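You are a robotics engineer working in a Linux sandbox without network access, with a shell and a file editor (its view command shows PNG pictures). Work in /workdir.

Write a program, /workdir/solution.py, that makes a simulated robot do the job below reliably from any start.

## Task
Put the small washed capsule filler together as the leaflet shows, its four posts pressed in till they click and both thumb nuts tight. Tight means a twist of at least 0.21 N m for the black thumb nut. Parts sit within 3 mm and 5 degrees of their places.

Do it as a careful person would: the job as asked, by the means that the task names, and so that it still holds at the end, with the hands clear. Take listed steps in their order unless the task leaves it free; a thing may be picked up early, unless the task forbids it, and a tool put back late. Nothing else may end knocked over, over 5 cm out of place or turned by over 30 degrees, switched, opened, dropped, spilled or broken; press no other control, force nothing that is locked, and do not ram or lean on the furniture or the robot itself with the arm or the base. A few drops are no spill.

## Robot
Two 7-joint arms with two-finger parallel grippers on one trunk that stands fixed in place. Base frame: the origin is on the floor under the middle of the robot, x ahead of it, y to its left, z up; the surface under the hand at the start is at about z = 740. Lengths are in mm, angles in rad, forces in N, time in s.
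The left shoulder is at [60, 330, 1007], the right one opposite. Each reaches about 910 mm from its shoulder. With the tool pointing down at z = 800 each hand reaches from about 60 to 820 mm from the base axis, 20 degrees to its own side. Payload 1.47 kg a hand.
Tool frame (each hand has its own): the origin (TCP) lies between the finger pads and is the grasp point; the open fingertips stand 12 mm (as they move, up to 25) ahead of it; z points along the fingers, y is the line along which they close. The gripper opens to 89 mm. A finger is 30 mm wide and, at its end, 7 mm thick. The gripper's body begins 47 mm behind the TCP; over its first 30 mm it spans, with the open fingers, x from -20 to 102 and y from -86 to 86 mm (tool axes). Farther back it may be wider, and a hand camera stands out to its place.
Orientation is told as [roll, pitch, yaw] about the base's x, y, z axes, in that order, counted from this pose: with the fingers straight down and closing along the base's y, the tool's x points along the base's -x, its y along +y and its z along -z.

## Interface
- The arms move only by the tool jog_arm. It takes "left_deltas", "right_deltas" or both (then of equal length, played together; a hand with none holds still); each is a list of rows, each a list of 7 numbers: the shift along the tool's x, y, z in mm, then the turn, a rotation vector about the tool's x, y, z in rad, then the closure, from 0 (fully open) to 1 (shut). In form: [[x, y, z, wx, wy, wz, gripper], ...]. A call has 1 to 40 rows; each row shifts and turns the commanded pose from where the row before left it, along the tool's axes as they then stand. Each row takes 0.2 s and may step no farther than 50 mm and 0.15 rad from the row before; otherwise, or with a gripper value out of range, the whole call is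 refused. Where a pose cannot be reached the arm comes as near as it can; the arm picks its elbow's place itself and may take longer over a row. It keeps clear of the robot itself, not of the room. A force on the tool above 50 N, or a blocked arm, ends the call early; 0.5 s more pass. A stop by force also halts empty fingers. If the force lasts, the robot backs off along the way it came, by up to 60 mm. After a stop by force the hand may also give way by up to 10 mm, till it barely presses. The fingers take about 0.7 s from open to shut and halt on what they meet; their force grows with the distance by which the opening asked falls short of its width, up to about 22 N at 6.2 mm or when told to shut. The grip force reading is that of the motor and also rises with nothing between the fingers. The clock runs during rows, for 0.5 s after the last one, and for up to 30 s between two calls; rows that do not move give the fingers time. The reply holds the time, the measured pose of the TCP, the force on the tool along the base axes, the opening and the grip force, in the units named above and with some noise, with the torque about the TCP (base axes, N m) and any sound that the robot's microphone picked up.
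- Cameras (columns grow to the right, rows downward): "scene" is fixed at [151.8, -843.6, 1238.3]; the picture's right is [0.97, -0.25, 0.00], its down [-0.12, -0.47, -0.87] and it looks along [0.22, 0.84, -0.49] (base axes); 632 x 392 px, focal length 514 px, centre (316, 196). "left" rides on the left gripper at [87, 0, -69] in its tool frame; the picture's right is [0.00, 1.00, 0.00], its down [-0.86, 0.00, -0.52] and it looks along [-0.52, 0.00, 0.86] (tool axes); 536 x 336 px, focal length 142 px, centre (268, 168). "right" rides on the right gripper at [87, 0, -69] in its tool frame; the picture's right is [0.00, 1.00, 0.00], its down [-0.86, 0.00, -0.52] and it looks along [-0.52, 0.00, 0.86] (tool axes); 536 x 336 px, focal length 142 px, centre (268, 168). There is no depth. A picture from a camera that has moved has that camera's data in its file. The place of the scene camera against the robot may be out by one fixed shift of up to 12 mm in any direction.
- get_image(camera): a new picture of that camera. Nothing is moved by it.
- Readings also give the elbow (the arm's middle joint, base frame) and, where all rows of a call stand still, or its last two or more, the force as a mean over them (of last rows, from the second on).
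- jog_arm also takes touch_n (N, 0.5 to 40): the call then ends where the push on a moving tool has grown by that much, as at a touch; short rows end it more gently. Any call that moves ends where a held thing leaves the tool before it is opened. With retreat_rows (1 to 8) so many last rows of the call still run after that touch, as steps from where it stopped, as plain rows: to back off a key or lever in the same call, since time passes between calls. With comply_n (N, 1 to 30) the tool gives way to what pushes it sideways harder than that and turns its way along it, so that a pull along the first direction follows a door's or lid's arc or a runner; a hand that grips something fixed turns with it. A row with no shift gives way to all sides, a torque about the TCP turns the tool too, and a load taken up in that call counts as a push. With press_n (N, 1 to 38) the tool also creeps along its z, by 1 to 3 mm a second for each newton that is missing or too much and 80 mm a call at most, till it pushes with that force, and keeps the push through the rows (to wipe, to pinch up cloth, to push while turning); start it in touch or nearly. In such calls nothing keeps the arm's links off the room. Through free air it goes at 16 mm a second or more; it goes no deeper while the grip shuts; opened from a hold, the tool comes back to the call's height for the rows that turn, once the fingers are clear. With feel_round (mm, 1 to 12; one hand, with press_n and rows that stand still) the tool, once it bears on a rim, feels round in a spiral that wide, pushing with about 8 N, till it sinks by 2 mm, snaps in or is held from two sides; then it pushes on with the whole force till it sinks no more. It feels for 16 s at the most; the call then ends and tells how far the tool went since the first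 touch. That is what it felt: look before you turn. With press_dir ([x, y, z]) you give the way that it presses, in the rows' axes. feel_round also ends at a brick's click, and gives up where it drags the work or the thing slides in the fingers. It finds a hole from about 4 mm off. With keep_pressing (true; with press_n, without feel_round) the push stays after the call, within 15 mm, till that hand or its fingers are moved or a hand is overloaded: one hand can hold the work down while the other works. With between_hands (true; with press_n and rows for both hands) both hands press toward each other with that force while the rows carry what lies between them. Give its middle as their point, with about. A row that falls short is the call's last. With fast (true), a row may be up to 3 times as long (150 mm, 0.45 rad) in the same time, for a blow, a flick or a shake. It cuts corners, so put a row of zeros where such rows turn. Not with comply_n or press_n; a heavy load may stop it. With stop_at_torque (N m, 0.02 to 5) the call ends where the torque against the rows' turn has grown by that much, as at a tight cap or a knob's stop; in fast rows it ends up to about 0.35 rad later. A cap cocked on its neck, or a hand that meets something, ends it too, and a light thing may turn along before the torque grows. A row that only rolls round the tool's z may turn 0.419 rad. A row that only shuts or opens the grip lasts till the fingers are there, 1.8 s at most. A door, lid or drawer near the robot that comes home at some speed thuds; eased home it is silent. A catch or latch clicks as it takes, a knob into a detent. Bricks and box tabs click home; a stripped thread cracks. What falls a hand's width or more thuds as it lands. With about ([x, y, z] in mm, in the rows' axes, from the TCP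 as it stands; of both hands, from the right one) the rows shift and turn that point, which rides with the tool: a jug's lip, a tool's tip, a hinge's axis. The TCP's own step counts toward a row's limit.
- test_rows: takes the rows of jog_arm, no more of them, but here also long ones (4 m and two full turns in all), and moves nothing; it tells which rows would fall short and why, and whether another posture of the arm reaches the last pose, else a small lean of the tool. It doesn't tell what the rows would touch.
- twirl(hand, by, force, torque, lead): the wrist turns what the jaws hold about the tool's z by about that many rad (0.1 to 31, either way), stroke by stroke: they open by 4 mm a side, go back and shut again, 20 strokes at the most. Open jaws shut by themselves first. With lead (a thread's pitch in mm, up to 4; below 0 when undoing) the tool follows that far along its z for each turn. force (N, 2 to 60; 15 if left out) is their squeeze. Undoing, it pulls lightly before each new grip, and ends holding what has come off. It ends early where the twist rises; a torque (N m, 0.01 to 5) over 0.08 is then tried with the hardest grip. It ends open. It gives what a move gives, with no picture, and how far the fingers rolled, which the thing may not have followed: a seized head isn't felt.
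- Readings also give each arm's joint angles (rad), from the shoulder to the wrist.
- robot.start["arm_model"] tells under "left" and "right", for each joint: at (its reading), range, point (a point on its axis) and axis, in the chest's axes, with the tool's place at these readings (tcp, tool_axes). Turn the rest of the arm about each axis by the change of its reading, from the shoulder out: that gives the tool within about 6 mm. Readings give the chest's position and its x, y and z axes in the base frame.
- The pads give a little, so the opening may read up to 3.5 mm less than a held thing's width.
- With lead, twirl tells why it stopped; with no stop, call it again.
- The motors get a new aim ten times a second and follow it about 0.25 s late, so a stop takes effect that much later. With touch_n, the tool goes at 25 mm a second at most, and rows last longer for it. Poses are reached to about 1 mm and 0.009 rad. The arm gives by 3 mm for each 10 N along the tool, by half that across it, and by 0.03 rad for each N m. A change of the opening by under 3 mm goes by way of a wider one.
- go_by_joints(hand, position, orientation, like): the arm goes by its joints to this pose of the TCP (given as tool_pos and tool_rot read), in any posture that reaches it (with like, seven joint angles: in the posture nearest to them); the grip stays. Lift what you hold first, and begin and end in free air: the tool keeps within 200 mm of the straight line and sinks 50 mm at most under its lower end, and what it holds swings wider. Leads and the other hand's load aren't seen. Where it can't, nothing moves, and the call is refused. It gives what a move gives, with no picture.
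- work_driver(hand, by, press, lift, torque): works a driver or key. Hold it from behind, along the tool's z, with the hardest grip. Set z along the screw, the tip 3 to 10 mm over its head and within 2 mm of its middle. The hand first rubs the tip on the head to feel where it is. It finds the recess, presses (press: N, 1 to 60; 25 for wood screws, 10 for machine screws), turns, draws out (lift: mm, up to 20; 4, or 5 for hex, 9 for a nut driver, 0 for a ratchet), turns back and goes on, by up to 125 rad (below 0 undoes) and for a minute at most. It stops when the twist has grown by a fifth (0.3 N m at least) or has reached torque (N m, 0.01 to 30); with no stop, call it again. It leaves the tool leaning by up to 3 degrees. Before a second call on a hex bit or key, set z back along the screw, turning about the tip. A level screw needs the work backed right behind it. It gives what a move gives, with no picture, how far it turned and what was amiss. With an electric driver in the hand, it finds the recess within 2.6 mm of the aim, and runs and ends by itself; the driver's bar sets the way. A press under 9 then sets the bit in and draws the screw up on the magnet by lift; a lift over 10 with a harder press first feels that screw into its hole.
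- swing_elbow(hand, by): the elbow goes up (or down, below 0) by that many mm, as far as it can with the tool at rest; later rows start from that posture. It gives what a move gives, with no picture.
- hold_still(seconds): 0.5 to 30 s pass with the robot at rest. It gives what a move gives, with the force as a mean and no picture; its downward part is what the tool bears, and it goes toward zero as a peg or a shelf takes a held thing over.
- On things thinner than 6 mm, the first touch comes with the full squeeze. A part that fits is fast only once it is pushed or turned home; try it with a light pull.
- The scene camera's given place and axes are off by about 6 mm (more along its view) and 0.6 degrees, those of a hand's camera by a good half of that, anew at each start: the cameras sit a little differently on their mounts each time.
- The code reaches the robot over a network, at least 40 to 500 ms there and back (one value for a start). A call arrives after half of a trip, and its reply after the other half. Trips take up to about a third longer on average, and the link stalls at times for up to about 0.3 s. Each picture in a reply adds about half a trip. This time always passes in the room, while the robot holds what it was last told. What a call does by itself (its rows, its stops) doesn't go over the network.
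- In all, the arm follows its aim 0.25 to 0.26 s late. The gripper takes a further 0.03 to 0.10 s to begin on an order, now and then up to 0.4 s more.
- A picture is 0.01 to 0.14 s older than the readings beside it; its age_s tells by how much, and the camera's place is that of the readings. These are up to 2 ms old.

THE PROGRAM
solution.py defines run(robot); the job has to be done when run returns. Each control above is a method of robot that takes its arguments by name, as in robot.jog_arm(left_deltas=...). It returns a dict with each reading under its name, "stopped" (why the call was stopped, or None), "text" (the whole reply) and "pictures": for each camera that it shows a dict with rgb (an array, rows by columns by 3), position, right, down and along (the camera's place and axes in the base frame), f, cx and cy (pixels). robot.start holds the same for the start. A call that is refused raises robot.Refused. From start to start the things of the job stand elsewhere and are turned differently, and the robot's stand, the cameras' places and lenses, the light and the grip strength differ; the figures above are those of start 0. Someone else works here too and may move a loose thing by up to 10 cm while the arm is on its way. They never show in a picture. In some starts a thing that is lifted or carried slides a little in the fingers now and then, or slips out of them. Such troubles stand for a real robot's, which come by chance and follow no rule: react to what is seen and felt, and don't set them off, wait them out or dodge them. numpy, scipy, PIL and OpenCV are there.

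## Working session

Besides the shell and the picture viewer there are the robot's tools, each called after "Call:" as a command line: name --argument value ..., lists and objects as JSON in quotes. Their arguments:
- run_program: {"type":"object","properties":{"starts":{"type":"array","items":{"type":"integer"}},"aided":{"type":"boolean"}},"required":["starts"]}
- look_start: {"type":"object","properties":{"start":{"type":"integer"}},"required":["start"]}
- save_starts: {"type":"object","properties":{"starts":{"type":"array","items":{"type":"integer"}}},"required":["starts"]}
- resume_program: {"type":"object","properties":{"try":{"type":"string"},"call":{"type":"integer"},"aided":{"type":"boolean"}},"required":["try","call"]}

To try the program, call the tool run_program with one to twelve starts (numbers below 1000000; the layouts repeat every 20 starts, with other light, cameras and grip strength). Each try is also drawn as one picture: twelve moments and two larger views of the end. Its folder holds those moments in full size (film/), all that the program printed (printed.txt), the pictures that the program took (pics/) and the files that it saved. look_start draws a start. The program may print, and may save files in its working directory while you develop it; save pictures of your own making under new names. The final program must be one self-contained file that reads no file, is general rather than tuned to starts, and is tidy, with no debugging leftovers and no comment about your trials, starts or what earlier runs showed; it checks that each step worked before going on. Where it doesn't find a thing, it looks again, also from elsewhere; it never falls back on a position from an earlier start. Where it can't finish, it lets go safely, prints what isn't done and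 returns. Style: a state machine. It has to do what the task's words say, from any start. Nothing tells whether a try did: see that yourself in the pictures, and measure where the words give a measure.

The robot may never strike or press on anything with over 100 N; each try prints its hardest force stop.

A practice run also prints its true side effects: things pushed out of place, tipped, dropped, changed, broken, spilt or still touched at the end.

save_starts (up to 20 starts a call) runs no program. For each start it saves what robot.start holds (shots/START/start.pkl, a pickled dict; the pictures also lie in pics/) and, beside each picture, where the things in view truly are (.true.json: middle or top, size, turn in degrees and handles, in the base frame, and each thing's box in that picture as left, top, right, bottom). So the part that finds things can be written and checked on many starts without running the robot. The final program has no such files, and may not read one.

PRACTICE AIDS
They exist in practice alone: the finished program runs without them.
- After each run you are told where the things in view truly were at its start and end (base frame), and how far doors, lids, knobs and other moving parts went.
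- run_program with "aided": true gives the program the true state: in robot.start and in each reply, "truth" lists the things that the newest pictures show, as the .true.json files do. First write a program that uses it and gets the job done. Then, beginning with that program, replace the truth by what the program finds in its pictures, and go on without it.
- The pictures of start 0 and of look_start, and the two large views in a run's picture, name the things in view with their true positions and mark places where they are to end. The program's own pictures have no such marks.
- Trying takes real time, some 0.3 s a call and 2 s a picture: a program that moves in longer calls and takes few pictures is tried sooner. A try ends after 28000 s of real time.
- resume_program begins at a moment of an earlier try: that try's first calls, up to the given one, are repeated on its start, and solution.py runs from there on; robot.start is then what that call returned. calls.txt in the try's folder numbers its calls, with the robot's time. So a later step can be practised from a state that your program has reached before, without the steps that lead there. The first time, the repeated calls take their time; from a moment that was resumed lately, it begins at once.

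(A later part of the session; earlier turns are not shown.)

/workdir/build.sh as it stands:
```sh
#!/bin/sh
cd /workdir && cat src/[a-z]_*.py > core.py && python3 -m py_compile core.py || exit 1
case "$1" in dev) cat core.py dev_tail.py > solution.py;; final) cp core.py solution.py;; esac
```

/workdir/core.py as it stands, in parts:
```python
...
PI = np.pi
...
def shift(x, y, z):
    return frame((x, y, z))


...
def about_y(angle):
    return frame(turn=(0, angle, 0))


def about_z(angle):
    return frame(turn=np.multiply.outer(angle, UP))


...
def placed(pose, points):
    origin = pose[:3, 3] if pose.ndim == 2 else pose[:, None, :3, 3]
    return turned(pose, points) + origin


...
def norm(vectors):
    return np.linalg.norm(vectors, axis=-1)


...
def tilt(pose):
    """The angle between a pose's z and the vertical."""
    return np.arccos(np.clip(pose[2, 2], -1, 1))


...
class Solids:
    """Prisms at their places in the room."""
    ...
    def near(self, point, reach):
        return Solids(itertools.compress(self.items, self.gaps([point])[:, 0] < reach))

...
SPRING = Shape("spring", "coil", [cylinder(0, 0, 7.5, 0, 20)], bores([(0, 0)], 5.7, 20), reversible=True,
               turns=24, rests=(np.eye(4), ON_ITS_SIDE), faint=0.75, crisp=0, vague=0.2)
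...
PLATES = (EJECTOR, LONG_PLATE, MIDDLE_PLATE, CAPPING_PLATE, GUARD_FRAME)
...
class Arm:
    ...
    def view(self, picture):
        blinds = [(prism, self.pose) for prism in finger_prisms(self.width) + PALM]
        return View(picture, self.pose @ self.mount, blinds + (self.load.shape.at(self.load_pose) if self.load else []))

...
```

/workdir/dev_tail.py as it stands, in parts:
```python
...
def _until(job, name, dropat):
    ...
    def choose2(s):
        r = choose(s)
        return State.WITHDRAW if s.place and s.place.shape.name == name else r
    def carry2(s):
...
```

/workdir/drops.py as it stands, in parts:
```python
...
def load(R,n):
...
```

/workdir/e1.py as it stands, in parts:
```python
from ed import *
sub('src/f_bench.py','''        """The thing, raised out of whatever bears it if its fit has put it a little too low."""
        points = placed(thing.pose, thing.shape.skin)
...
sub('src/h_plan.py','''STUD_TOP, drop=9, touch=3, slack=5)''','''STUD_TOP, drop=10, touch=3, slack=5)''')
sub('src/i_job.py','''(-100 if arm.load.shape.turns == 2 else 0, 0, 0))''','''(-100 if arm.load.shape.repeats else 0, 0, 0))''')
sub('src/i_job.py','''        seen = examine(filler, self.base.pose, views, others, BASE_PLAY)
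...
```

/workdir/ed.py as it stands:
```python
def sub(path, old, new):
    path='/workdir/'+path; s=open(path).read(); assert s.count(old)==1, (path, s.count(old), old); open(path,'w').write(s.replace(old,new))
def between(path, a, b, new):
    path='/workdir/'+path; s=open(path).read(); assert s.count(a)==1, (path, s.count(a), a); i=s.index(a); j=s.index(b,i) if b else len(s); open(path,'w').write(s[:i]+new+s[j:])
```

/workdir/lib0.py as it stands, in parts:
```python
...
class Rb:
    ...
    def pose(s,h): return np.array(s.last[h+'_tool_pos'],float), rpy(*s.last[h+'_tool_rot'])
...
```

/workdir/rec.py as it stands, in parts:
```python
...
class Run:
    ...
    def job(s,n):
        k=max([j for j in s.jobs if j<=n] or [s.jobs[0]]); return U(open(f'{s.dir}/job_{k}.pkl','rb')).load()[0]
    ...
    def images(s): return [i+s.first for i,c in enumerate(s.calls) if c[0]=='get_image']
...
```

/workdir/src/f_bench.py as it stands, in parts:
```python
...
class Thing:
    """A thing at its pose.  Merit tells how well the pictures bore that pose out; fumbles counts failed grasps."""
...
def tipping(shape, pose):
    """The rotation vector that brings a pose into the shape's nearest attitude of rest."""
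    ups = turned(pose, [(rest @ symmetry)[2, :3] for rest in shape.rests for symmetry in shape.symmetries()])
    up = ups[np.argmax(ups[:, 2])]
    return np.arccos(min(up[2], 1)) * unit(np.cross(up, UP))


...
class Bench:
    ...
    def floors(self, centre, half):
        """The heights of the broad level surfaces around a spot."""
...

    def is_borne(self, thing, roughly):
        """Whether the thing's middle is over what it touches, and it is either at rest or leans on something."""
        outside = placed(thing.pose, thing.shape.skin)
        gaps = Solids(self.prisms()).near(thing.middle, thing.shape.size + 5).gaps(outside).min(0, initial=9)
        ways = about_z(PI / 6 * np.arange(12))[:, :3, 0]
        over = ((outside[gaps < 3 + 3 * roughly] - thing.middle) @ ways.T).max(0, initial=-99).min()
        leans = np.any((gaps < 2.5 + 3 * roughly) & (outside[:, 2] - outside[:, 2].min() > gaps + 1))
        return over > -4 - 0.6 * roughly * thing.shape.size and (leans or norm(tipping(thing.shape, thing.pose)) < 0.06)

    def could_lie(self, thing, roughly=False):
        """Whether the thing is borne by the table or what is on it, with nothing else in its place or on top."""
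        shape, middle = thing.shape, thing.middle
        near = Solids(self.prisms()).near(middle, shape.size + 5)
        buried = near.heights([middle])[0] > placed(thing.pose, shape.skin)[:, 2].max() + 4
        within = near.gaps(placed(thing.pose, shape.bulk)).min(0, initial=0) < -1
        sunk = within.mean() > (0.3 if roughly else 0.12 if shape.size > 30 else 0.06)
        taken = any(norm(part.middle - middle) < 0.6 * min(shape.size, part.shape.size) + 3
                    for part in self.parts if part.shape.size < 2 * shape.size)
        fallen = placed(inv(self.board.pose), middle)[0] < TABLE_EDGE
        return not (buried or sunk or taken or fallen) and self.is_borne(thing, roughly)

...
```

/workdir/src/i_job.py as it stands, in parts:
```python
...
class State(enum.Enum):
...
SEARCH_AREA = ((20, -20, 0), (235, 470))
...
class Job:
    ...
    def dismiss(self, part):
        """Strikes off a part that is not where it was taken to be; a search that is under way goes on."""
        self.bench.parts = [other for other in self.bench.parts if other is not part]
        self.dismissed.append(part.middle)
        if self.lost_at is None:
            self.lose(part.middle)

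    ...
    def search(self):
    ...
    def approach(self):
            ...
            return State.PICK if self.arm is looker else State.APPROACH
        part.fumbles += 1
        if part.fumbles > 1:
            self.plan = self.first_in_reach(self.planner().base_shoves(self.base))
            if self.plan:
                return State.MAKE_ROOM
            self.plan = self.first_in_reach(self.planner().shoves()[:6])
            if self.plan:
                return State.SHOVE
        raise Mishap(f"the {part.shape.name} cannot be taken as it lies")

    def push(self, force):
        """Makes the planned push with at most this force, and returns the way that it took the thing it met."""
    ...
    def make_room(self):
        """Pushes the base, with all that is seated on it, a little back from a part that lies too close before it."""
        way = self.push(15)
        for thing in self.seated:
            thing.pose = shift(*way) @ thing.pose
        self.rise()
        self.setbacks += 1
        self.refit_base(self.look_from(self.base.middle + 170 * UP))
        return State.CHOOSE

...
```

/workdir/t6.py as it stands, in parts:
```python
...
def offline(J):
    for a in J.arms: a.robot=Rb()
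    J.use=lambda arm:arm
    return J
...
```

```bash
cd /workdir && cat > a_.py <<'EOF'
from ed import *
between('src/f_bench.py','    def is_borne(self','    def could_lie(self','''    def is_borne(self, thing, roughly):
        """Whether the thing's middle is over what it touches, and it is either at rest or leans on something.

        The leaflet bears nothing by itself: what seems to cling to it is one of its drawings."""
        outside, reach = placed(thing.pose, thing.shape.skin), 3 + 3 * roughly
        gaps, firm = (Solids(prisms).near(thing.middle, thing.shape.size + 5).gaps(outside).min(0, initial=9)
                      for prisms in (self.prisms(), self.prisms(self.leaflet)))
        ways = about_z(PI / 6 * np.arange(12))[:, :3, 0]
        over = ((outside[gaps < reach] - thing.middle) @ ways.T).max(0, initial=-99).min()
        leans = np.any((gaps < reach - 0.5) & (outside[:, 2] - outside[:, 2].min() > gaps + 1))
        steady = leans or norm(tipping(thing.shape, thing.pose)) < 0.06
        return firm.min() < reach and over > -4 - 0.6 * roughly * thing.shape.size and steady

''')
sub('src/i_job.py','''                return State.SHOVE
        raise Mishap''','''                return State.SHOVE
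        if part.fumbles > 3:
            self.dismiss(part)
        raise Mishap''')
sub('src/i_job.py','self.push(15)','self.push(25)')
EOF
python3 a_.py && ./build.sh final && awk 'length>120{print FILENAME":"FNR}' src/*.py
cat > b_.py <<'EOF'
from dbg import *
R=Run('040_start167'); J=offline(R.job(391)); print(J.bench.leaflet.pose[:3,3], J.bench.board.pose[:3,3])
for p,t in [((612.79,78.9,782.48),90),((615.59,.4,782),90),((615.66,76.47,772.26),90),((613.31,-1.13,775.95),0),((339.1,-78.35,762.3),0),((529.94,-250.14,761.84),0)]:
    th=Thing(SPRING,shift(*p)@about_y(np.radians(t))@shift(0,0,-10)); print(p,J.bench.could_lie(th))
views=[R.view(n,J) for n in R.images() if 391<n<=438]; print(len(views))
area=placed(J.bench.board.pose, SEARCH_AREA[0]), SEARCH_AREA[1]
fl=J.bench.floors(*area); print(fl)
for t in J.bench.search(SPRING,views,*area,fl,4,[],1): print(t.middle,round(t.merit,2),round(np.degrees(tilt(t.pose))))
EOF
OMP_NUM_THREADS=1 python3 b_.py
```

```text
[589.14  70.98 743.97] [384.62  59.53 740.  ]
(612.79, 78.9, 782.48) False
(615.59, 0.4, 782) False
(615.66, 76.47, 772.26) False
(613.31, -1.13, 775.95) False
(339.1, -78.35, 762.3) True
(529.94, -250.14, 761.84) True
15
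[np.float64(740.0), np.float64(752.0), np.float64(776.0), np.float64(770.0)]
[339.1  -78.35 762.31] 0.82 0
[ 529.94 -250.14  761.84] 0.69 0
[ 289.84 -240.2   784.35] 0.67 90
[ 555.62 -208.47  747.5 ] 0.65 90
```

```bash
cd /workdir && cp solution.py /tmp/solution_041.py && rm -rf /tmp/src_bak_041 && cp -r src /tmp/src_bak_041; df -h /workdir | tail -1; free -m | head -2
```

```text
/dev/vda        252G   14G   69G  17% /
               total        used        free      shared  buff/cache   available
Mem:            3987         440        3373          13         467        3546
```

Call:
run_program --starts '[310,311,312,313,314,315,316,317,318,319]'

```text
start 310: the program ran to its end; ended at 1635 s after 1045 calls; force stops 0; side effects: none; picture: runs/041_start310/film.png
truly, at the start (base frame, mm): coil spring middle [495.0, -272.0, 762.0], turned -73.0 degrees; coil spring middle [590.0, -353.0, 762.0], turned 162.0 degrees; coil spring middle [295.0, -285.0, 750.0], turned 153.0 degrees; coil spring middle [326.0, -116.0, 762.0], turned 89.0 degrees; ejector plate middle [657.0, 240.0, 759.0], turned 167.0 degrees; long hole plate middle [385.0, -40.0, 770.0], turned -90.0 degrees; small middle plate middle [375.0, 185.0, 768.0], turned -90.0 degrees; small capping plate middle [477.0, 185.0, 769.0], turned -90.0 degrees; small guard frame middle [370.0, -265.0, 770.0], turned -90.0 degrees; steel washer middle [547.0, -205.0, 761.0], turned -90.0 degrees; steel washer middle [547.0, -245.0, 761.0], turned -90.0 degrees; small blue tamper middle [610.0, -265.0, 770.0], turned -90.0 degrees; white scraper card middle [625.0, -40.0, 779.0], turned -90.0 degrees; guide post middle [445.0, -205.0, 795.0], turned -90.0 degrees;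 guide post middle [445.0, -245.0, 795.0], turned -90.0 degrees; guide post middle [445.0, -285.0, 795.0], turned -90.0 degrees
truly, at the end (base frame, mm): coil spring middle [561.0, -110.0, 785.0], turned -60.0 degrees; coil spring middle [528.0, 31.0, 785.0], turned 121.0 degrees; coil spring middle [526.0, -110.0, 785.0], turned -63.0 degrees; ejector plate middle [544.0, -40.0, 778.0], turned 90.0 degrees; long hole plate middle [544.0, -40.0, 801.0], turned -91.0 degrees; small middle plate middle [543.0, -40.0, 811.0], turned -91.0 degrees; small capping plate middle [544.0, -40.0, 820.0], turned -91.0 degrees; small guard frame middle [543.0, -40.0, 831.0], turned -91.0 degrees; small blue tamper middle [542.0, -41.0, 835.0], turned -91.0 degrees; white scraper card middle [497.0, -40.0, 797.0], turned -90.0 degrees; guide post middle [561.0, -110.0, 802.0], turned -91.0 degrees; guide post middle [525.0, -110.0, 802.0], turned -76.0 degrees; guide post middle [563.0, 30.0, 802.0], turned -62.0 degrees; guide post middle [527.0, 30.0, 802.0], turned -65.0 degrees; black thumb nut middle [542.0, -152.0, 817.0], turned -62.0 degrees; green t-shirt middle [471.0, 700.0, 770.0], its own corners (two of the hem, then the upper outer ends) [[370.0, 716.0, 746.0], [514.0, 782.0, 753.0], [512.0, 755.0, 745.0], [391.0, 659.0, 745.0]], the middle of its top edge [505.0, 681.0, 754.0], 22% lying open
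post in place
post in place
post in place
post in place
ejector plate in place
spring in place
carry: the spring left the fingers
approach: the spring is no longer where it was
spring in place
spring in place
spring in place
long plate in place
washer in place
washer in place
thumb nut in place
thumb nut in place
thumb nuts tight
middle plate in place
capping plate in place
guard frame in place
scraper card in place
tamper in place
the filler is together

start 311: the program ran to its end; ended at 1359 s after 1006 calls; force stops 0; side effects: none; picture: runs/041_start311/film.png
truly, at the start (base frame, mm): coil spring middle [288.0, -166.0, 750.0], turned 123.0 degrees; coil spring middle [338.0, -200.0, 762.0], turned 54.0 degrees; coil spring middle [635.0, -57.0, 762.0], turned 177.0 degrees; coil spring middle [639.0, -322.0, 750.0], turned 119.0 degrees; ejector plate middle [580.0, 235.0, 772.0], turned -90.0 degrees; long hole plate middle [385.0, 10.0, 770.0], turned -90.0 degrees; small middle plate middle [375.0, 235.0, 768.0], turned -90.0 degrees; small capping plate middle [477.0, 235.0, 769.0], turned -90.0 degrees; small guard frame middle [439.0, -374.0, 746.0], turned 4.0 degrees; steel washer middle [547.0, -195.0, 761.0], turned -90.0 degrees; small blue tamper middle [610.0, -215.0, 770.0], turned -90.0 degrees; white scraper card middle [625.0, 10.0, 779.0], turned -90.0 degrees; guide post middle [445.0, -155.0, 795.0], turned -90.0 degrees; guide post middle [445.0, -195.0, 795.0], turned -90.0 degrees; guide post middle [445.0, -235.0, 795.0], turned -90.0 degrees; guide post middle [445.0, -275.0, 795.0], turned -90.0 degrees
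truly, at the end (base frame, mm): coil spring middle [526.0, -61.0, 785.0], turned 152.0 degrees; ejector plate middle [544.0, 9.0, 778.0], turned -90.0 degrees; long hole plate middle [544.0, 9.0, 801.0], turned -90.0 degrees; small middle plate middle [544.0, 9.0, 811.0], turned -90.0 degrees; small capping plate middle [544.0, 9.0, 820.0], turned -90.0 degrees; small guard frame middle [544.0, 9.0, 831.0], turned 90.0 degrees; small blue tamper middle [543.0, 9.0, 835.0], turned -90.0 degrees; white scraper card middle [496.0, 8.0, 797.0], turned -90.0 degrees; guide post middle [562.0, 79.0, 802.0], turned -76.0 degrees; guide post middle [526.0, 79.0, 802.0], turned -75.0 degrees; guide post middle [526.0, -61.0, 802.0], turned -56.0 degrees; black thumb nut middle [544.0, 121.0, 816.0], turned 99.0 degrees; black thumb nut middle [544.0, -103.0, 816.0], turned -113.0 degrees; green t-shirt middle [471.0, 750.0, 770.0], its own corners (two of the hem, then the upper outer ends) [[370.0, 766.0, 746.0], [514.0, 832.0, 753.0], [512.0, 805.0, 745.0], [391.0, 709.0, 745.0]], the middle of its top edge [505.0, 731.0, 754.0], 22% lying open; divider middle [665.0, -600.0, 774.0], turned 0.0 degrees; slotted block middle [665.0, -600.0, 750.0], turned 0.0 degrees
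post in place
post in place
post in place
post in place
ejector plate in place
spring in place
spring in place
spring in place
spring in place
long plate in place
washer in place
washer in place
thumb nut in place
thumb nut in place
thumb nuts tight
middle plate in place
capping plate in place
guard frame in place
scraper card in place
tamper in place
the filler is together

start 312: the program crashed; ended at 1928 s after 1136 calls; force stops 0; side effects: none; picture: runs/041_start312/film.png
truly, at the start (base frame, mm): coil spring middle [542.0, 161.0, 762.0], turned 157.0 degrees; coil spring middle [436.0, -231.0, 762.0], turned -23.0 degrees; coil spring middle [359.0, 120.0, 762.0], turned 56.0 degrees; coil spring middle [336.0, -266.0, 747.0], turned -2.0 degrees; ejector plate middle [480.0, 285.0, 772.0], turned -90.0 degrees; long hole plate middle [285.0, 60.0, 770.0], turned -90.0 degrees; small middle plate middle [275.0, 285.0, 768.0], turned -90.0 degrees; small capping plate middle [377.0, 285.0, 769.0], turned -90.0 degrees; small guard frame middle [270.0, -165.0, 770.0], turned -90.0 degrees; steel washer middle [447.0, -105.0, 761.0], turned -90.0 degrees; steel washer middle [447.0, -145.0, 761.0], turned -90.0 degrees; small blue tamper middle [506.0, -295.0, 758.0], turned -16.0 degrees; white scraper card middle [525.0, 60.0, 779.0], turned -90.0 degrees; guide post middle [345.0, -105.0, 795.0], turned -90.0 degrees; guide post middle [345.0, -145.0, 795.0], turned -90.0 degrees; guide post middle [345.0, -185.0, 795.0], turned -90.0 degrees
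truly, at the end (base frame, mm): coil spring middle [428.0, -9.0, 785.0], turned 148.0 degrees; ejector plate middle [445.0, 61.0, 778.0], turned -90.0 degrees; long hole plate middle [445.0, 61.0, 801.0], turned -90.0 degrees; small middle plate middle [446.0, 60.0, 811.0], turned -90.0 degrees; small capping plate middle [446.0, 60.0, 820.0], turned -90.0 degrees; small guard frame middle [446.0, 61.0, 831.0], turned -90.0 degrees; small blue tamper middle [472.0, -261.0, 758.0], turned 0.0 degrees; white scraper card middle [398.0, 61.0, 797.0], turned -89.0 degrees; guide post middle [427.0, -10.0, 802.0], turned -75.0 degrees; black thumb nut middle [445.0, -52.0, 817.0], turned 87.0 degrees; small filler base middle [436.0, 60.0, 788.0], turned -90.0 degrees; grey work board middle [385.0, 60.0, 757.0], turned -90.0 degrees; green t-shirt middle [371.0, 800.0, 770.0], its own corners (two of the hem, then the upper outer ends) [[271.0, 816.0, 746.0], [415.0, 882.0, 753.0], [413.0, 854.0, 745.0], [291.0, 758.0, 745.0]], the middle of its top edge [406.0, 781.0, 754.0], 22% lying open; leaflet middle [719.0, 55.0, 873.0], turned -94.0 degrees
post in place
post in place
post in place
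post in place
ejector plate in place
spring in place
spring in place
spring in place
spring in place
check: the long plate does not show in its place
long plate in place
washer in place
washer in place
thumb nut in place
thumb nut in place
thumb nuts tight
middle plate in place
capping plate in place
guard frame in place
scraper card in place
carry: the tamper left the fingers
approach: the tamper cannot be taken as it lies
approach: the tamper cannot be taken as it lies
approach: the tamper cannot be taken as it lies
approach: the tamper cannot be taken as it lies
approach: the tamper cannot be taken as it lies
approach: the tamper cannot be taken as it lies
Traceback (most recent call last):
  File "solution.py", line 2446, in run
    Job(robot).run()
    ~~~~~~~~~~~~~~^^
  File "solution.py", line 1712, in run
    state = getattr(self, state.name.lower())()
  File "solution.py", line 2086, in shove
    self.dismissed += [part.middle] * (norm(way) > 15 and part.shape not in PLATES)
                      ~~~~~~~~~~~~~~^~~~~~~~~~~~~~~~~~~~~~~~~~~~~~~~~~~~~~~~~~~~~~~
TypeError: can't multiply sequence by non-int of type 'numpy.bool'

start 313: the program ran to its end; ended at 1614 s after 958 calls; force stops 0; side effects: none; picture: runs/041_start313/film.png
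truly, at the start (base frame, mm): coil spring middle [556.0, -287.0, 750.0], turned 95.0 degrees; coil spring middle [560.0, -38.0, 750.0], turned 145.0 degrees; coil spring middle [436.0, -230.0, 762.0], turned 134.0 degrees; coil spring middle [526.0, -63.0, 762.0], turned 159.0 degrees; ejector plate middle [480.0, 235.0, 772.0], turned -90.0 degrees; long hole plate middle [285.0, 10.0, 770.0], turned -90.0 degrees; small middle plate middle [275.0, 235.0, 768.0], turned -90.0 degrees; small capping plate middle [377.0, 235.0, 769.0], turned -90.0 degrees; small guard frame middle [270.0, -215.0, 770.0], turned -90.0 degrees; steel washer middle [447.0, -155.0, 761.0], turned -90.0 degrees; steel washer middle [447.0, -195.0, 761.0], turned -90.0 degrees; small blue tamper middle [510.0, -215.0, 770.0], turned -90.0 degrees; white scraper card middle [525.0, 10.0, 779.0], turned -90.0 degrees; guide post middle [345.0, -155.0, 795.0], turned -90.0 degrees; guide post middle [345.0, -195.0, 795.0], turned -90.0 degrees; guide post middle [345.0, -235.0, 795.0], turned -90.0 degrees
truly, at the end (base frame, mm): coil spring middle [428.0, -60.0, 785.0], turned 95.0 degrees; ejector plate middle [447.0, 10.0, 778.0], turned -90.0 degrees; long hole plate middle [446.0, 10.0, 801.0], turned -90.0 degrees; small middle plate middle [446.0, 11.0, 811.0], turned -90.0 degrees; small capping plate middle [446.0, 11.0, 820.0], turned -90.0 degrees; small guard frame middle [446.0, 11.0, 831.0], turned -90.0 degrees; small blue tamper middle [446.0, 12.0, 835.0], turned -91.0 degrees; white scraper card middle [399.0, 9.0, 797.0], turned -89.0 degrees; guide post middle [464.0, 80.0, 802.0], turned -75.0 degrees; guide post middle [428.0, 80.0, 802.0], turned -90.0 degrees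; guide post middle [464.0, -60.0, 802.0], turned -75.0 degrees; guide post middle [428.0, -60.0, 802.0], turned -75.0 degrees; black thumb nut middle [446.0, -102.0, 816.0], turned -126.0 degrees; black thumb nut middle [446.0, 122.0, 816.0], turned 48.0 degrees; divider middle [565.0, -600.0, 774.0], turned 0.0 degrees; slotted block middle [565.0, -600.0, 750.0], turned 0.0 degrees
post in place
post in place
post in place
post in place
ejector plate in place
spring in place
spring in place
spring in place
spring in place
long plate in place
washer in place
washer in place
approach: the left arm was stopped in row 19 (left hand): the arm was blocked (arm near the robot's body); the commanded pose is now the measured one
thumb nut in place
thumb nut in place
thumb nuts tight
middle plate in place
capping plate in place
guard frame in place
scraper card in place
tamper in place
the filler is together

start 314: the program ran to its end; ended at 1326 s after 644 calls; force stops 0; side effects: none; picture: runs/041_start314/film.png
truly, at the start (base frame, mm): coil spring middle [408.0, 0.0, 762.0], turned -15.0 degrees; coil spring middle [238.0, -93.0, 750.0], turned 1.0 degrees; coil spring middle [616.0, -241.0, 750.0], turned -174.0 degrees; coil spring middle [348.0, -340.0, 750.0], turned 153.0 degrees; ejector plate middle [530.0, 235.0, 772.0], turned -90.0 degrees; long hole plate middle [335.0, 10.0, 770.0], turned -90.0 degrees; small middle plate middle [325.0, 235.0, 768.0], turned -90.0 degrees; small capping plate middle [427.0, 235.0, 769.0], turned -90.0 degrees; small guard frame middle [320.0, -215.0, 770.0], turned -90.0 degrees; steel washer middle [497.0, -155.0, 761.0], turned -90.0 degrees; steel washer middle [497.0, -195.0,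 761.0], turned -90.0 degrees; small blue tamper middle [497.0, -341.0, 758.0], turned -166.0 degrees; white scraper card middle [575.0, 10.0, 779.0], turned -90.0 degrees; guide post middle [395.0, -155.0, 795.0], turned -90.0 degrees; guide post middle [395.0, -195.0, 795.0], turned -90.0 degrees; guide post middle [395.0, -235.0, 795.0], turned -90.0 degrees
truly, at the end (base frame, mm): coil spring middle [408.0, 0.0, 762.0], turned -15.0 degrees; coil spring middle [238.0, -93.0, 750.0], turned 1.0 degrees; coil spring middle [616.0, -241.0, 750.0], turned -174.0 degrees; coil spring middle [348.0, -340.0, 750.0], turned 153.0 degrees; ejector plate middle [530.0, 235.0, 772.0], turned -90.0 degrees; long hole plate middle [335.0, 10.0, 770.0], turned -90.0 degrees; small middle plate middle [325.0, 235.0, 768.0], turned -90.0 degrees; small capping plate middle [427.0, 235.0, 769.0], turned -90.0 degrees; small guard frame middle [320.0, -215.0, 770.0], turned -90.0 degrees; steel washer middle [497.0, -155.0, 761.0], turned -90.0 degrees; steel washer middle [497.0, -195.0, 761.0], turned -90.0 degrees; small blue tamper middle [497.0, -341.0, 758.0], turned -166.0 degrees; white scraper card middle [575.0, 10.0, 779.0], turned -90.0 degrees; guide post middle [513.0, 80.0, 802.0], turned -75.0 degrees; guide post middle [477.0, 80.0, 802.0], turned -90.0 degrees; guide post middle [513.0, -60.0, 802.0], turned -61.0 degrees
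post in place
post in place
post in place
carry: the post left the fingers
pick: the fingers did not get hold of the post
approach: the post is no longer where it was
approach: the post is no longer where it was
approach: the post is no longer where it was
approach: the post is no longer where it was
approach: the post is no longer where it was
approach: the post is no longer where it was
approach: the post is no longer where it was
approach: the post is no longer where it was
not done: post, ejector plate, spring, spring, spring, spring, long plate, washer, washer, thumb nut, thumb nut, middle plate, capping plate, guard frame, scraper card, tamper, tightening

start 315: the program ran to its end; ended at 1270 s after 478 calls; force stops 0; side effects: none; picture: runs/041_start315/film.png
truly, at the start (base frame, mm): coil spring middle [209.0, -200.0, 750.0], turned -12.0 degrees; coil spring middle [408.0, -323.0, 747.0], turned 3.0 degrees; coil spring middle [540.0, -121.0, 762.0], turned -27.0 degrees; coil spring middle [287.0, -347.0, 750.0], turned -101.0 degrees; ejector plate middle [480.0, 235.0, 772.0], turned -90.0 degrees; long hole plate middle [285.0, 10.0, 770.0], turned -90.0 degrees; small middle plate middle [275.0, 235.0, 768.0], turned -90.0 degrees; small capping plate middle [377.0, 235.0, 769.0], turned -90.0 degrees; small guard frame middle [270.0, -215.0, 770.0], turned -90.0 degrees; steel washer middle [447.0, -155.0, 761.0], turned -90.0 degrees; steel washer middle [447.0, -195.0, 761.0], turned -90.0 degrees; small blue tamper middle [540.0, -319.0, 766.0], turned -15.0 degrees; white scraper card middle [525.0, 10.0, 779.0], turned -90.0 degrees; guide post middle [345.0, -155.0, 795.0], turned -90.0 degrees; guide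 post middle [345.0, -195.0, 795.0], turned -90.0 degrees; guide post middle [345.0, -235.0, 795.0], turned -90.0 degrees
truly, at the end (base frame, mm): coil spring middle [209.0, -200.0, 750.0], turned -12.0 degrees; coil spring middle [408.0, -323.0, 747.0], turned 3.0 degrees; coil spring middle [540.0, -121.0, 762.0], turned -27.0 degrees; coil spring middle [287.0, -347.0, 750.0], turned -101.0 degrees; ejector plate middle [480.0, 235.0, 772.0], turned -90.0 degrees; long hole plate middle [285.0, 10.0, 770.0], turned -90.0 degrees; small middle plate middle [275.0, 235.0, 768.0], turned -90.0 degrees; small capping plate middle [377.0, 235.0, 769.0], turned -90.0 degrees; small guard frame middle [270.0, -215.0, 770.0], turned -90.0 degrees; steel washer middle [447.0, -155.0, 761.0], turned -90.0 degrees; steel washer middle [447.0, -195.0, 761.0], turned -90.0 degrees; small blue tamper middle [540.0, -319.0, 766.0], turned -15.0 degrees; white scraper card middle [525.0, 10.0, 779.0], turned -90.0 degrees; guide post middle [345.0, -155.0, 795.0], turned -90.0 degrees; guide post middle [345.0, -195.0, 795.0], turned -90.0 degrees; guide post middle [345.0, -235.0, 795.0], turned -90.0 degrees
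approach: the post cannot be taken as it lies
approach: the post is no longer where it was
approach: the post is no longer where it was
approach: the post cannot be taken as it lies
approach: the post is no longer where it was
approach: the post is no longer where it was
approach: the post cannot be taken as it lies
approach: the post cannot be taken as it lies
approach: the post cannot be taken as it lies
approach: the post cannot be taken as it lies
approach: the post cannot be taken as it lies
not done: post, post, post, post, ejector plate, spring, spring, spring, spring, long plate, washer, washer, thumb nut, thumb nut, middle plate, capping plate, guard frame, scraper card, tamper, tightening

start 316: the program ran to its end; ended at 1462 s after 1015 calls; force stops 0; side effects: none; picture: runs/041_start316/film.png
truly, at the start (base frame, mm): coil spring middle [356.0, 73.0, 762.0], turned -7.0 degrees; coil spring middle [415.0, -286.0, 762.0], turned -126.0 degrees; coil spring middle [489.0, -326.0, 762.0], turned 28.0 degrees; coil spring middle [226.0, -167.0, 762.0], turned -23.0 degrees; ejector plate middle [480.0, 185.0, 772.0], turned -90.0 degrees; long hole plate middle [285.0, -40.0, 770.0], turned -90.0 degrees; small middle plate middle [275.0, 185.0, 768.0], turned -90.0 degrees; small capping plate middle [377.0, 185.0, 769.0], turned -90.0 degrees; small guard frame middle [319.0, -466.0, 746.0], turned -148.0 degrees; steel washer middle [447.0, -205.0, 761.0], turned -90.0 degrees; steel washer middle [447.0, -245.0, 761.0], turned -90.0 degrees; small blue tamper middle [580.0, -294.0, 765.0], turned -169.0 degrees; white scraper card middle [525.0, -40.0, 779.0], turned -90.0 degrees; guide post middle [345.0, -205.0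, 795.0], turned -90.0 degrees; guide post middle [345.0, -245.0, 795.0], turned -90.0 degrees; guide post middle [345.0, -285.0, 795.0], turned -90.0 degrees
truly, at the end (base frame, mm): ejector plate middle [445.0, -40.0, 778.0], turned -91.0 degrees; long hole plate middle [445.0, -40.0, 801.0], turned -91.0 degrees; small middle plate middle [445.0, -40.0, 811.0], turned -90.0 degrees; small capping plate middle [445.0, -41.0, 820.0], turned -90.0 degrees; small guard frame middle [445.0, -40.0, 831.0], turned -91.0 degrees; small blue tamper middle [445.0, -40.0, 835.0], turned -91.0 degrees; white scraper card middle [398.0, -41.0, 797.0], turned -90.0 degrees; guide post middle [426.0, -110.0, 802.0], turned -75.0 degrees; guide post middle [463.0, 29.0, 802.0], turned -60.0 degrees; guide post middle [427.0, 30.0, 802.0], turned -46.0 degrees; black thumb nut middle [446.0, 72.0, 816.0], turned -52.0 degrees; black thumb nut middle [443.0, -152.0, 816.0], turned -179.0 degrees; green t-shirt middle [371.0, 700.0, 770.0], its own corners (two of the hem, then the upper outer ends) [[270.0, 716.0, 746.0], [414.0, 782.0, 753.0], [412.0, 755.0, 745.0], [291.0, 658.0, 745.0]], the middle of its top edge [405.0, 681.0, 754.0], 22% lying open; divider middle [565.0, -650.0, 774.0], turned 0.0 degrees; slotted block middle [565.0, -650.0, 750.0], turned 0.0 degrees; washing basket middle [367.0, 825.0, 770.0], turned -90.0 degrees
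post in place
post in place
post in place
post in place
ejector plate in place
spring in place
spring in place
spring in place
spring in place
long plate in place
washer in place
washer in place
set_down: the thumb nut left the fingers
thumb nut in place
thumb nut in place
thumb nuts tight
middle plate in place
capping plate in place
guard frame in place
scraper card in place
tamper in place
the filler is together

start 317: the program ran to its end; ended at 1586 s after 1046 calls; force stops 0; side effects: none; picture: runs/041_start317/film.png
truly, at the start (base frame, mm): coil spring middle [242.0, -172.0, 750.0], turned 119.0 degrees; coil spring middle [591.0, -123.0, 762.0], turned 129.0 degrees; coil spring middle [307.0, -329.0, 750.0], turned 107.0 degrees; coil spring middle [245.0, -23.0, 750.0], turned -115.0 degrees; ejector plate middle [601.0, 296.0, 760.0], turned -25.0 degrees; long hole plate middle [335.0, 10.0, 770.0], turned -90.0 degrees; small middle plate middle [325.0, 235.0, 768.0], turned -90.0 degrees; small capping plate middle [427.0, 235.0, 769.0], turned -90.0 degrees; small guard frame middle [320.0, -215.0, 770.0], turned -90.0 degrees; steel washer middle [497.0, -155.0, 761.0], turned -90.0 degrees; steel washer middle [497.0, -195.0, 761.0], turned -90.0 degrees; small blue tamper middle [537.0, -266.0, 770.0], turned -7.0 degrees; white scraper card middle [575.0, 10.0, 779.0], turned -90.0 degrees; guide post middle [395.0, -155.0, 795.0], turned -90.0 degrees; guide post middle [395.0, -195.0, 795.0], turned -90.0 degrees; guide post middle [395.0, -235.0, 795.0], turned -90.0 degrees
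truly, at the end (base frame, mm): coil spring middle [511.0, -62.0, 785.0], turned 88.0 degrees; coil spring middle [475.0, -61.0, 785.0], turned 59.0 degrees; coil spring middle [479.0, 78.0, 785.0], turned -162.0 degrees; ejector plate middle [495.0, 8.0, 778.0], turned -91.0 degrees; long hole plate middle [495.0, 7.0, 801.0], turned -92.0 degrees; small middle plate middle [495.0, 8.0, 811.0], turned -91.0 degrees; small capping plate middle [495.0, 8.0, 820.0], turned -92.0 degrees; small guard frame middle [495.0, 7.0, 831.0], turned -92.0 degrees; small blue tamper middle [496.0, 8.0, 835.0], turned 89.0 degrees; white scraper card middle [448.0, 8.0, 797.0], turned -91.0 degrees; guide post middle [511.0, -63.0, 802.0], turned -77.0 degrees; guide post middle [475.0, -62.0, 802.0], turned -76.0 degrees; black thumb nut middle [498.0, 120.0, 816.0], turned -96.0 degrees; black thumb nut middle [492.0, -104.0, 816.0], turned -147.0 degrees; green t-shirt middle [421.0, 750.0, 770.0], its own corners (two of the hem, then the upper outer ends) [[320.0, 766.0, 746.0], [464.0, 832.0, 753.0], [462.0, 805.0, 745.0], [341.0, 709.0, 745.0]], the middle of its top edge [455.0, 731.0, 754.0], 22% lying open; divider middle [615.0, -600.0, 774.0], turned 0.0 degrees
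post in place
post in place
post in place
post in place
ejector plate in place
spring in place
pick: the fingers did not get hold of the spring
approach: the spring is no longer where it was
spring in place
spring in place
spring in place
long plate in place
washer in place
washer in place
thumb nut in place
thumb nut in place
thumb nuts tight
middle plate in place
capping plate in place
guard frame in place
scraper card in place
tamper in place
the filler is together

start 318: the program ran to its end; ended at 1499 s after 1072 calls; force stops 0; side effects: none; picture: runs/041_start318/film.png
truly, at the start (base frame, mm): coil spring middle [457.0, -396.0, 750.0], turned 128.0 degrees; coil spring middle [495.0, 5.0, 762.0], turned -72.0 degrees; coil spring middle [501.0, -154.0, 762.0], turned -50.0 degrees; coil spring middle [548.0, -380.0, 750.0], turned 119.0 degrees; ejector plate middle [630.0, 185.0, 772.0], turned -90.0 degrees; long hole plate middle [435.0, -40.0, 770.0], turned -90.0 degrees; small middle plate middle [425.0, 185.0, 768.0], turned -90.0 degrees; small capping plate middle [527.0, 185.0, 769.0], turned -90.0 degrees; small guard frame middle [420.0, -265.0, 770.0], turned -90.0 degrees; steel washer middle [597.0, -245.0, 761.0], turned -90.0 degrees; small blue tamper middle [661.0, -238.0, 770.0], turned -86.0 degrees; white scraper card middle [675.0, -40.0, 779.0], turned -90.0 degrees; guide post middle [495.0, -205.0, 795.0], turned -90.0 degrees; guide post middle [495.0, -245.0, 795.0], turned -90.0 degrees; guide post middle [495.0, -285.0, 795.0], turned -90.0 degrees; guide post middle [495.0, -325.0, 795.0], turned -90.0 degrees
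truly, at the end (base frame, mm): coil spring middle [572.0, -112.0, 785.0], turned -85.0 degrees; ejector plate middle [593.0, -44.0, 778.0], turned -92.0 degrees; long hole plate middle [593.0, -44.0, 801.0], turned -93.0 degrees; small middle plate middle [593.0, -44.0, 811.0], turned -93.0 degrees; small capping plate middle [592.0, -44.0, 820.0], turned -93.0 degrees; small guard frame middle [593.0, -43.0, 831.0], turned -92.0 degrees; small blue tamper middle [593.0, -43.0, 835.0], turned -93.0 degrees; white scraper card middle [546.0, -41.0, 797.0], turned -92.0 degrees; guide post middle [571.0, -113.0, 802.0], turned -77.0 degrees; guide post middle [614.0, 26.0, 802.0], turned -63.0 degrees; guide post middle [578.0, 27.0, 802.0], turned -63.0 degrees; black thumb nut middle [588.0, -155.0, 816.0], turned -157.0 degrees; black thumb nut middle [597.0, 68.0, 816.0], turned -121.0 degrees; green t-shirt middle [521.0, 700.0, 770.0], its own corners (two of the hem, then the upper outer ends) [[421.0, 716.0, 746.0], [565.0, 782.0, 753.0], [563.0, 754.0, 745.0], [441.0, 658.0, 745.0]], the middle of its top edge [556.0, 681.0, 754.0], 22% lying open
post in place
post in place
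post in place
post in place
ejector plate in place
check: the spring does not show in its place
spring in place
spring in place
check: the spring does not show in its place
spring in place
spring in place
long plate in place
washer in place
washer in place
thumb nut in place
thumb nut in place
thumb nuts tight
middle plate in place
capping plate in place
guard frame in place
scraper card in place
tamper in place
the filler is together

start 319: the program ran to its end; ended at 1265 s after 887 calls; force stops 0; side effects: none; picture: runs/041_start319/film.png
truly, at the start (base frame, mm): coil spring middle [611.0, -294.0, 750.0], turned 91.0 degrees; coil spring middle [399.0, -19.0, 762.0], turned 160.0 degrees; coil spring middle [360.0, -414.0, 750.0], turned -77.0 degrees; coil spring middle [423.0, -293.0, 762.0], turned -169.0 degrees; ejector plate middle [530.0, 185.0, 772.0], turned -90.0 degrees; long hole plate middle [335.0, -40.0, 770.0], turned -90.0 degrees; small middle plate middle [325.0, 185.0, 768.0], turned -90.0 degrees; small capping plate middle [427.0, 185.0, 769.0], turned -90.0 degrees; small guard frame middle [320.0, -265.0, 770.0], turned -90.0 degrees; steel washer middle [497.0, -205.0, 761.0], turned -90.0 degrees; steel washer middle [497.0, -245.0, 761.0], turned -90.0 degrees; small blue tamper middle [560.0, -265.0, 770.0], turned -90.0 degrees; white scraper card middle [575.0, -40.0, 779.0], turned -90.0 degrees; guide post middle [395.0, -205.0, 795.0], turned -90.0 degrees; guide post middle [395.0, -245.0, 795.0], turned -90.0 degrees; guide post middle [395.0, -285.0, 795.0], turned -90.0 degrees
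truly, at the end (base frame, mm): coil spring middle [513.0, -111.0, 785.0], turned 147.0 degrees; coil spring middle [477.0, 29.0, 785.0], turned -31.0 degrees; coil spring middle [477.0, -111.0, 785.0], turned -168.0 degrees; ejector plate middle [494.0, -42.0, 778.0], turned -89.0 degrees; long hole plate middle [494.0, -41.0, 801.0], turned -90.0 degrees; small middle plate middle [494.0, -42.0, 811.0], turned -90.0 degrees; small capping plate middle [495.0, -42.0, 820.0], turned -90.0 degrees; small guard frame middle [494.0, -42.0, 831.0], turned -90.0 degrees; steel washer middle [495.0, -153.0, 808.0], turned -97.0 degrees; steel washer middle [494.0, 71.0, 808.0], turned -45.0 degrees; small blue tamper middle [496.0, -42.0, 835.0], turned -90.0 degrees; white scraper card middle [447.0, -42.0, 797.0], turned -89.0 degrees; guide post middle [513.0, -111.0, 802.0], turned -90.0 degrees; guide post middle [477.0, -111.0, 802.0], turned -90.0 degrees; guide post middle [512.0, 29.0, 802.0], turned -60.0 degrees; black thumb nut middle [495.0, -153.0, 816.0], turned -112.0 degrees
post in place
post in place
post in place
post in place
ejector plate in place
check: the spring does not show in its place
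spring in place
spring in place
spring in place
spring in place
long plate in place
washer in place
washer in place
thumb nut in place
thumb nut in place
thumb nuts tight
middle plate in place
capping plate in place
guard frame in place
scraper card in place
tamper in place
the filler is together
```

```bash
cd /workdir; python3 - <<'EOF'
from ed import *
sub('src/i_job.py','''        self.dismissed += [part.middle] * (norm(way) > 15 and part.shape not in PLATES)
''','''        if norm(way) > 15 and part.shape not in PLATES:
            self.dismissed.append(part.middle)
''')
EOF
./build.sh final; ls runs/041_start315 runs/041_start315/film; ls runs/041_start315/pics | wc -l; head -5 runs/041_start315/calls.txt | cut -c1-200; ls runs/041_start315/pics | head -8; cat runs/041_start315/pics/$(ls runs/041_start315/pics | grep json | tail -1) | cut -c1-600; python3 -c "
import json
for s in (15,14,12):
    d=json.load(open(__import__('glob').glob(f'shots/{s}/pics/*scene.true.json')[0])); d=d['things'] if isinstance(d,dict) else d
    print(s,[(x['name'][:10],x.get('centre') or x.get('middle'),x.get('tilt')) for x in d if 'post' in x['name'] or 'nut' in x['name']])
"
```

```text
runs/041_start315:
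calls.txt
film
film.png
pics
printed.txt
solution.py

runs/041_start315/film:
00_0s.png
01_33s.png
02_65s.png
03_90s.png
04_141s.png
05_188s.png
06_344s.png
07_474s.png
08_607s.png
09_757s.png
10_998s.png
11_1270s.png
298
1 4.2 s go_by_joints
2 7.2 s go_by_joints
3 7.6 s test_rows
4 11.2 s jog_arm
5 11.5 s get_image
000_left.json
000_left.png
000_right.json
000_right.png
000_scene.json
000_scene.png
006_left.json
006_left.png
{"position": [293.7, -178.5, 918.6], "right": [-0.2547, 0.967, 0.0068], "down": [0.8274, 0.2142, 0.5191], "along": [0.5006, 0.1379, -0.8546], "f": 142.3, "cx": 268.0, "cy": 168.0, "age_s": 0.041}
15 [('guide post', [345.0, -155.0, 795.0], 0), ('guide post', [345.0, -195.0, 795.0], 0), ('guide post', [345.0, -235.0, 795.0], 0)]
14 [('guide post', [395.0, -155.0, 795.0], 0), ('guide post', [395.0, -195.0, 795.0], 0), ('guide post', [395.0, -235.0, 795.0], 0)]
12 [('guide post', [345.0, -105.0, 795.0], 0), ('guide post', [345.0, -145.0, 795.0], 0), ('guide post', [345.0, -185.0, 795.0], 0), ('guide post', [345.0, -225.0, 795.0], 0)]
```

View /workdir/runs/041_start315/film.png

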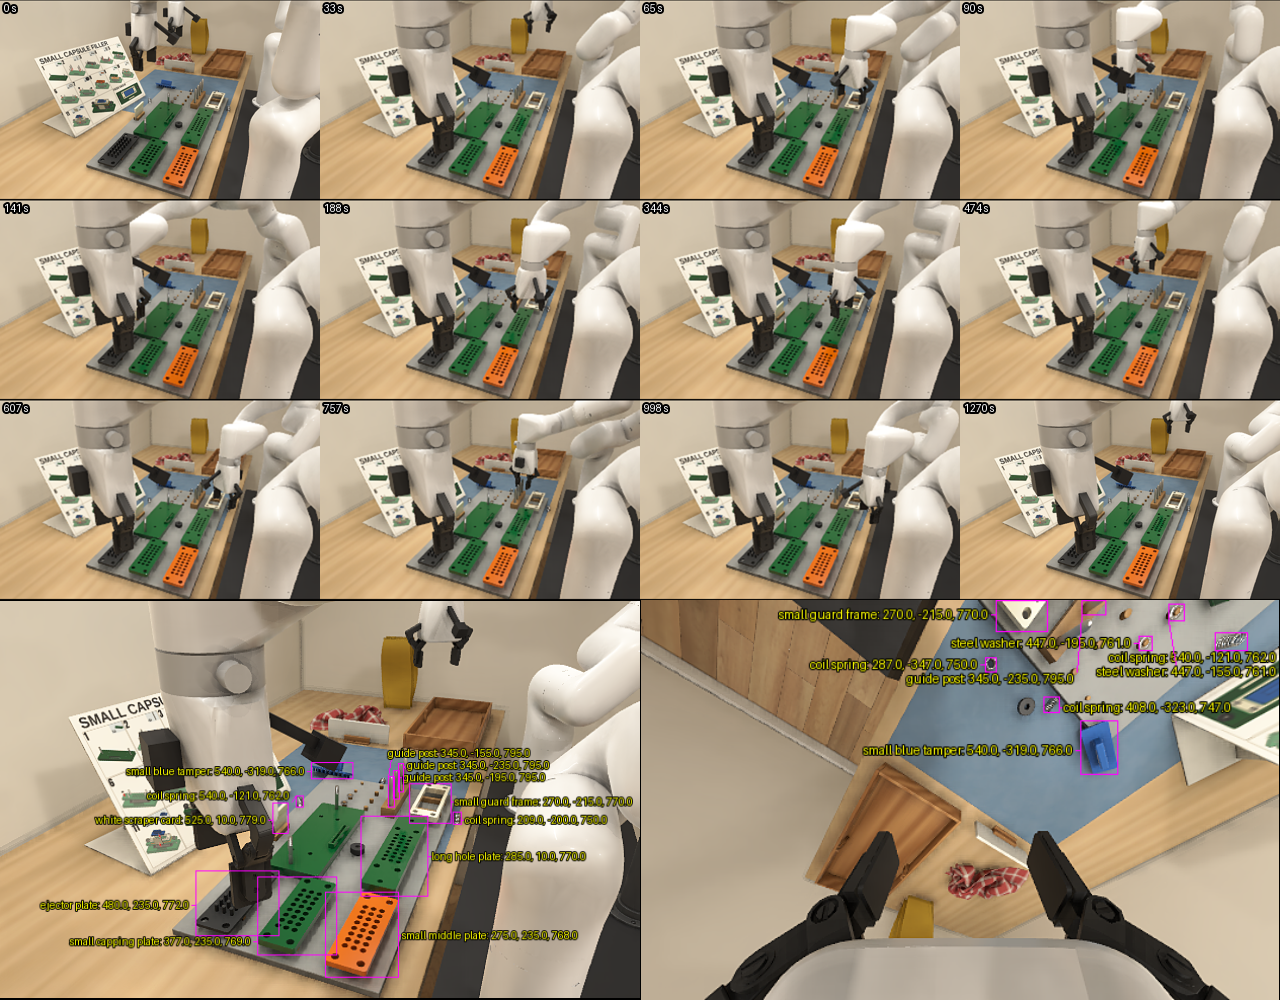

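View /workdir/runs/041_start314/film.png

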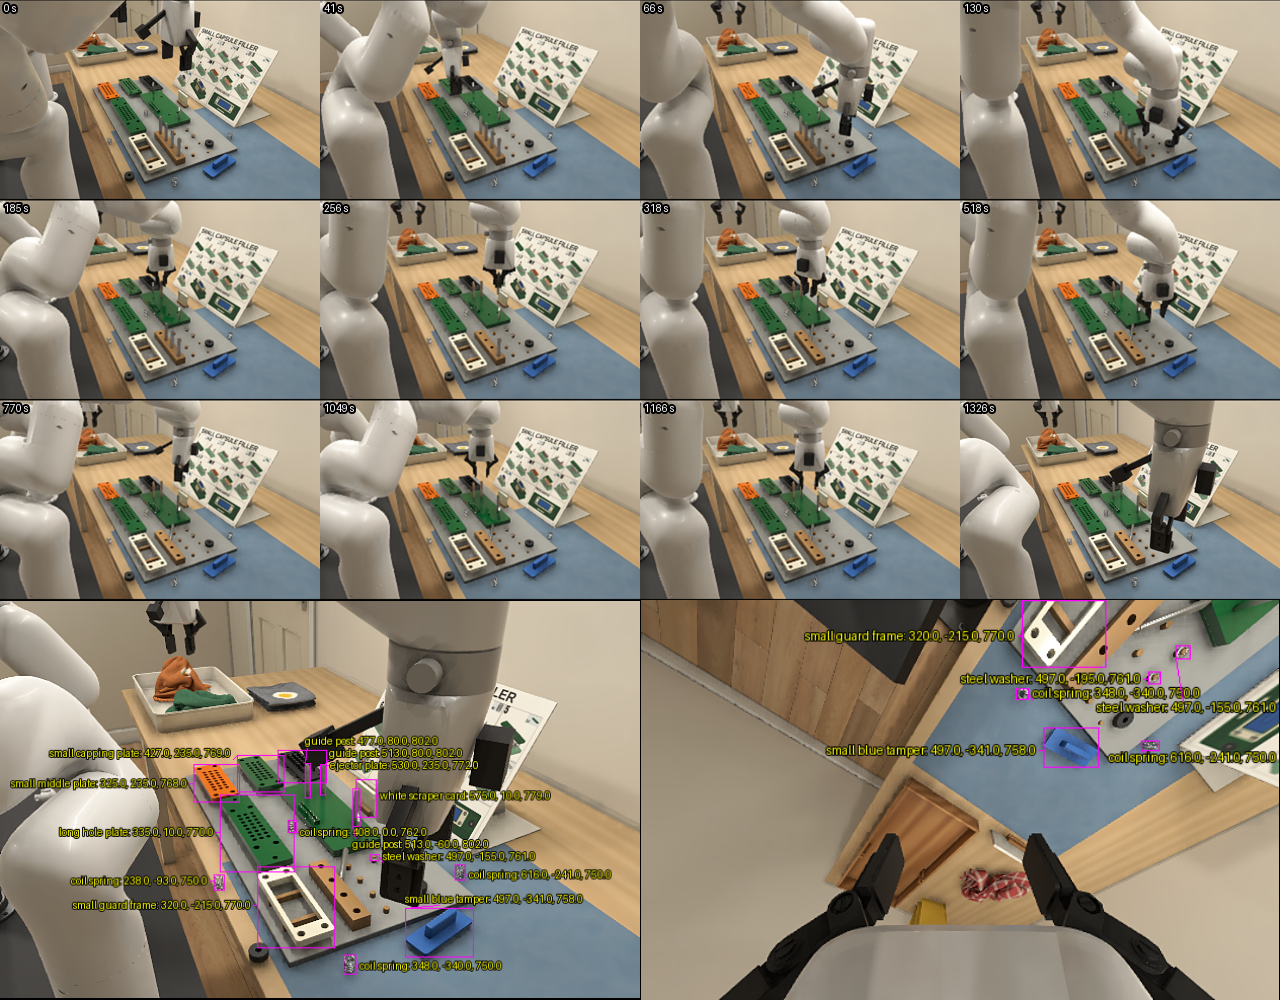

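```bash
cd /workdir && python3 - <<'EOF'
from ed import *
sub('dev_tail.py',"        return State.WITHDRAW if s.place and s.place.shape.name == name else r","        return State.WITHDRAW if (s.place and s.place.shape.name == name) or name == 'now' else r")
import cv2,glob,numpy as np,json
def pics(run): return sorted(glob.glob(f'runs/{run}/pics/*.png'),key=lambda p:int(p.split('/')[-1].split('_')[0]))
def near(run,pt,k,lo=0):
    out=[]
    for p in pics(run):
        n=int(p.split('/')[-1].split('_')[0]); j=json.load(open(p[:-4]+'.json'))
        if n<lo or 'scene' in p: continue
        d=np.array(pt)-j['position']; z=d@j['along']
        if z<30: continue
        u,v=j['cx']+j['f']*(d@j['right'])/z,j['cy']+j['f']*(d@j['down'])/z
        if 70<u<466 and 60<v<230: out.append((np.linalg.norm(d),p,int(u),int(v)))
    out.sort(); ims=[]
    for _,p,u,v in out[:3*k:3]:
        im=cv2.imread(p); ims.append(cv2.resize(im[v-60:v+60,u-70:u+70],None,fx=3,fy=3,interpolation=cv2.INTER_CUBIC)); print(p)
    return np.hstack(ims)
a=near('041_start314',(440,-130,780),3,300); b=near('041_start312',(472,-261,760),3,950)
f=cv2.imread('runs/041_start314/film/'+sorted(__import__('os').listdir('runs/041_start314/film'))[-2]); print(f.shape)
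f=cv2.resize(f[130:310,250:460],None,fx=2,fy=2); g=cv2.imread('runs/041_start312/film/'+sorted(__import__('os').listdir('runs/041_start312/film'))[-1]); g=cv2.resize(g,(580,360))
c=np.zeros((360,1260,3),np.uint8); c[:,:420]=f; c[:,420:1000]=g
cv2.imwrite('look.png',np.vstack([a,b,c]))
EOF
./build.sh dev; echo '{"p":0.25,"until":"now"}' > dev.json
```

```text
runs/041_start314/pics/409_right.png
runs/041_start314/pics/490_right.png
runs/041_start314/pics/308_right.png
runs/041_start312/pics/968_right.png
runs/041_start312/pics/1082_right.png
runs/041_start312/pics/1134_right.png
(400, 640, 3)
```

View /workdir/look.png

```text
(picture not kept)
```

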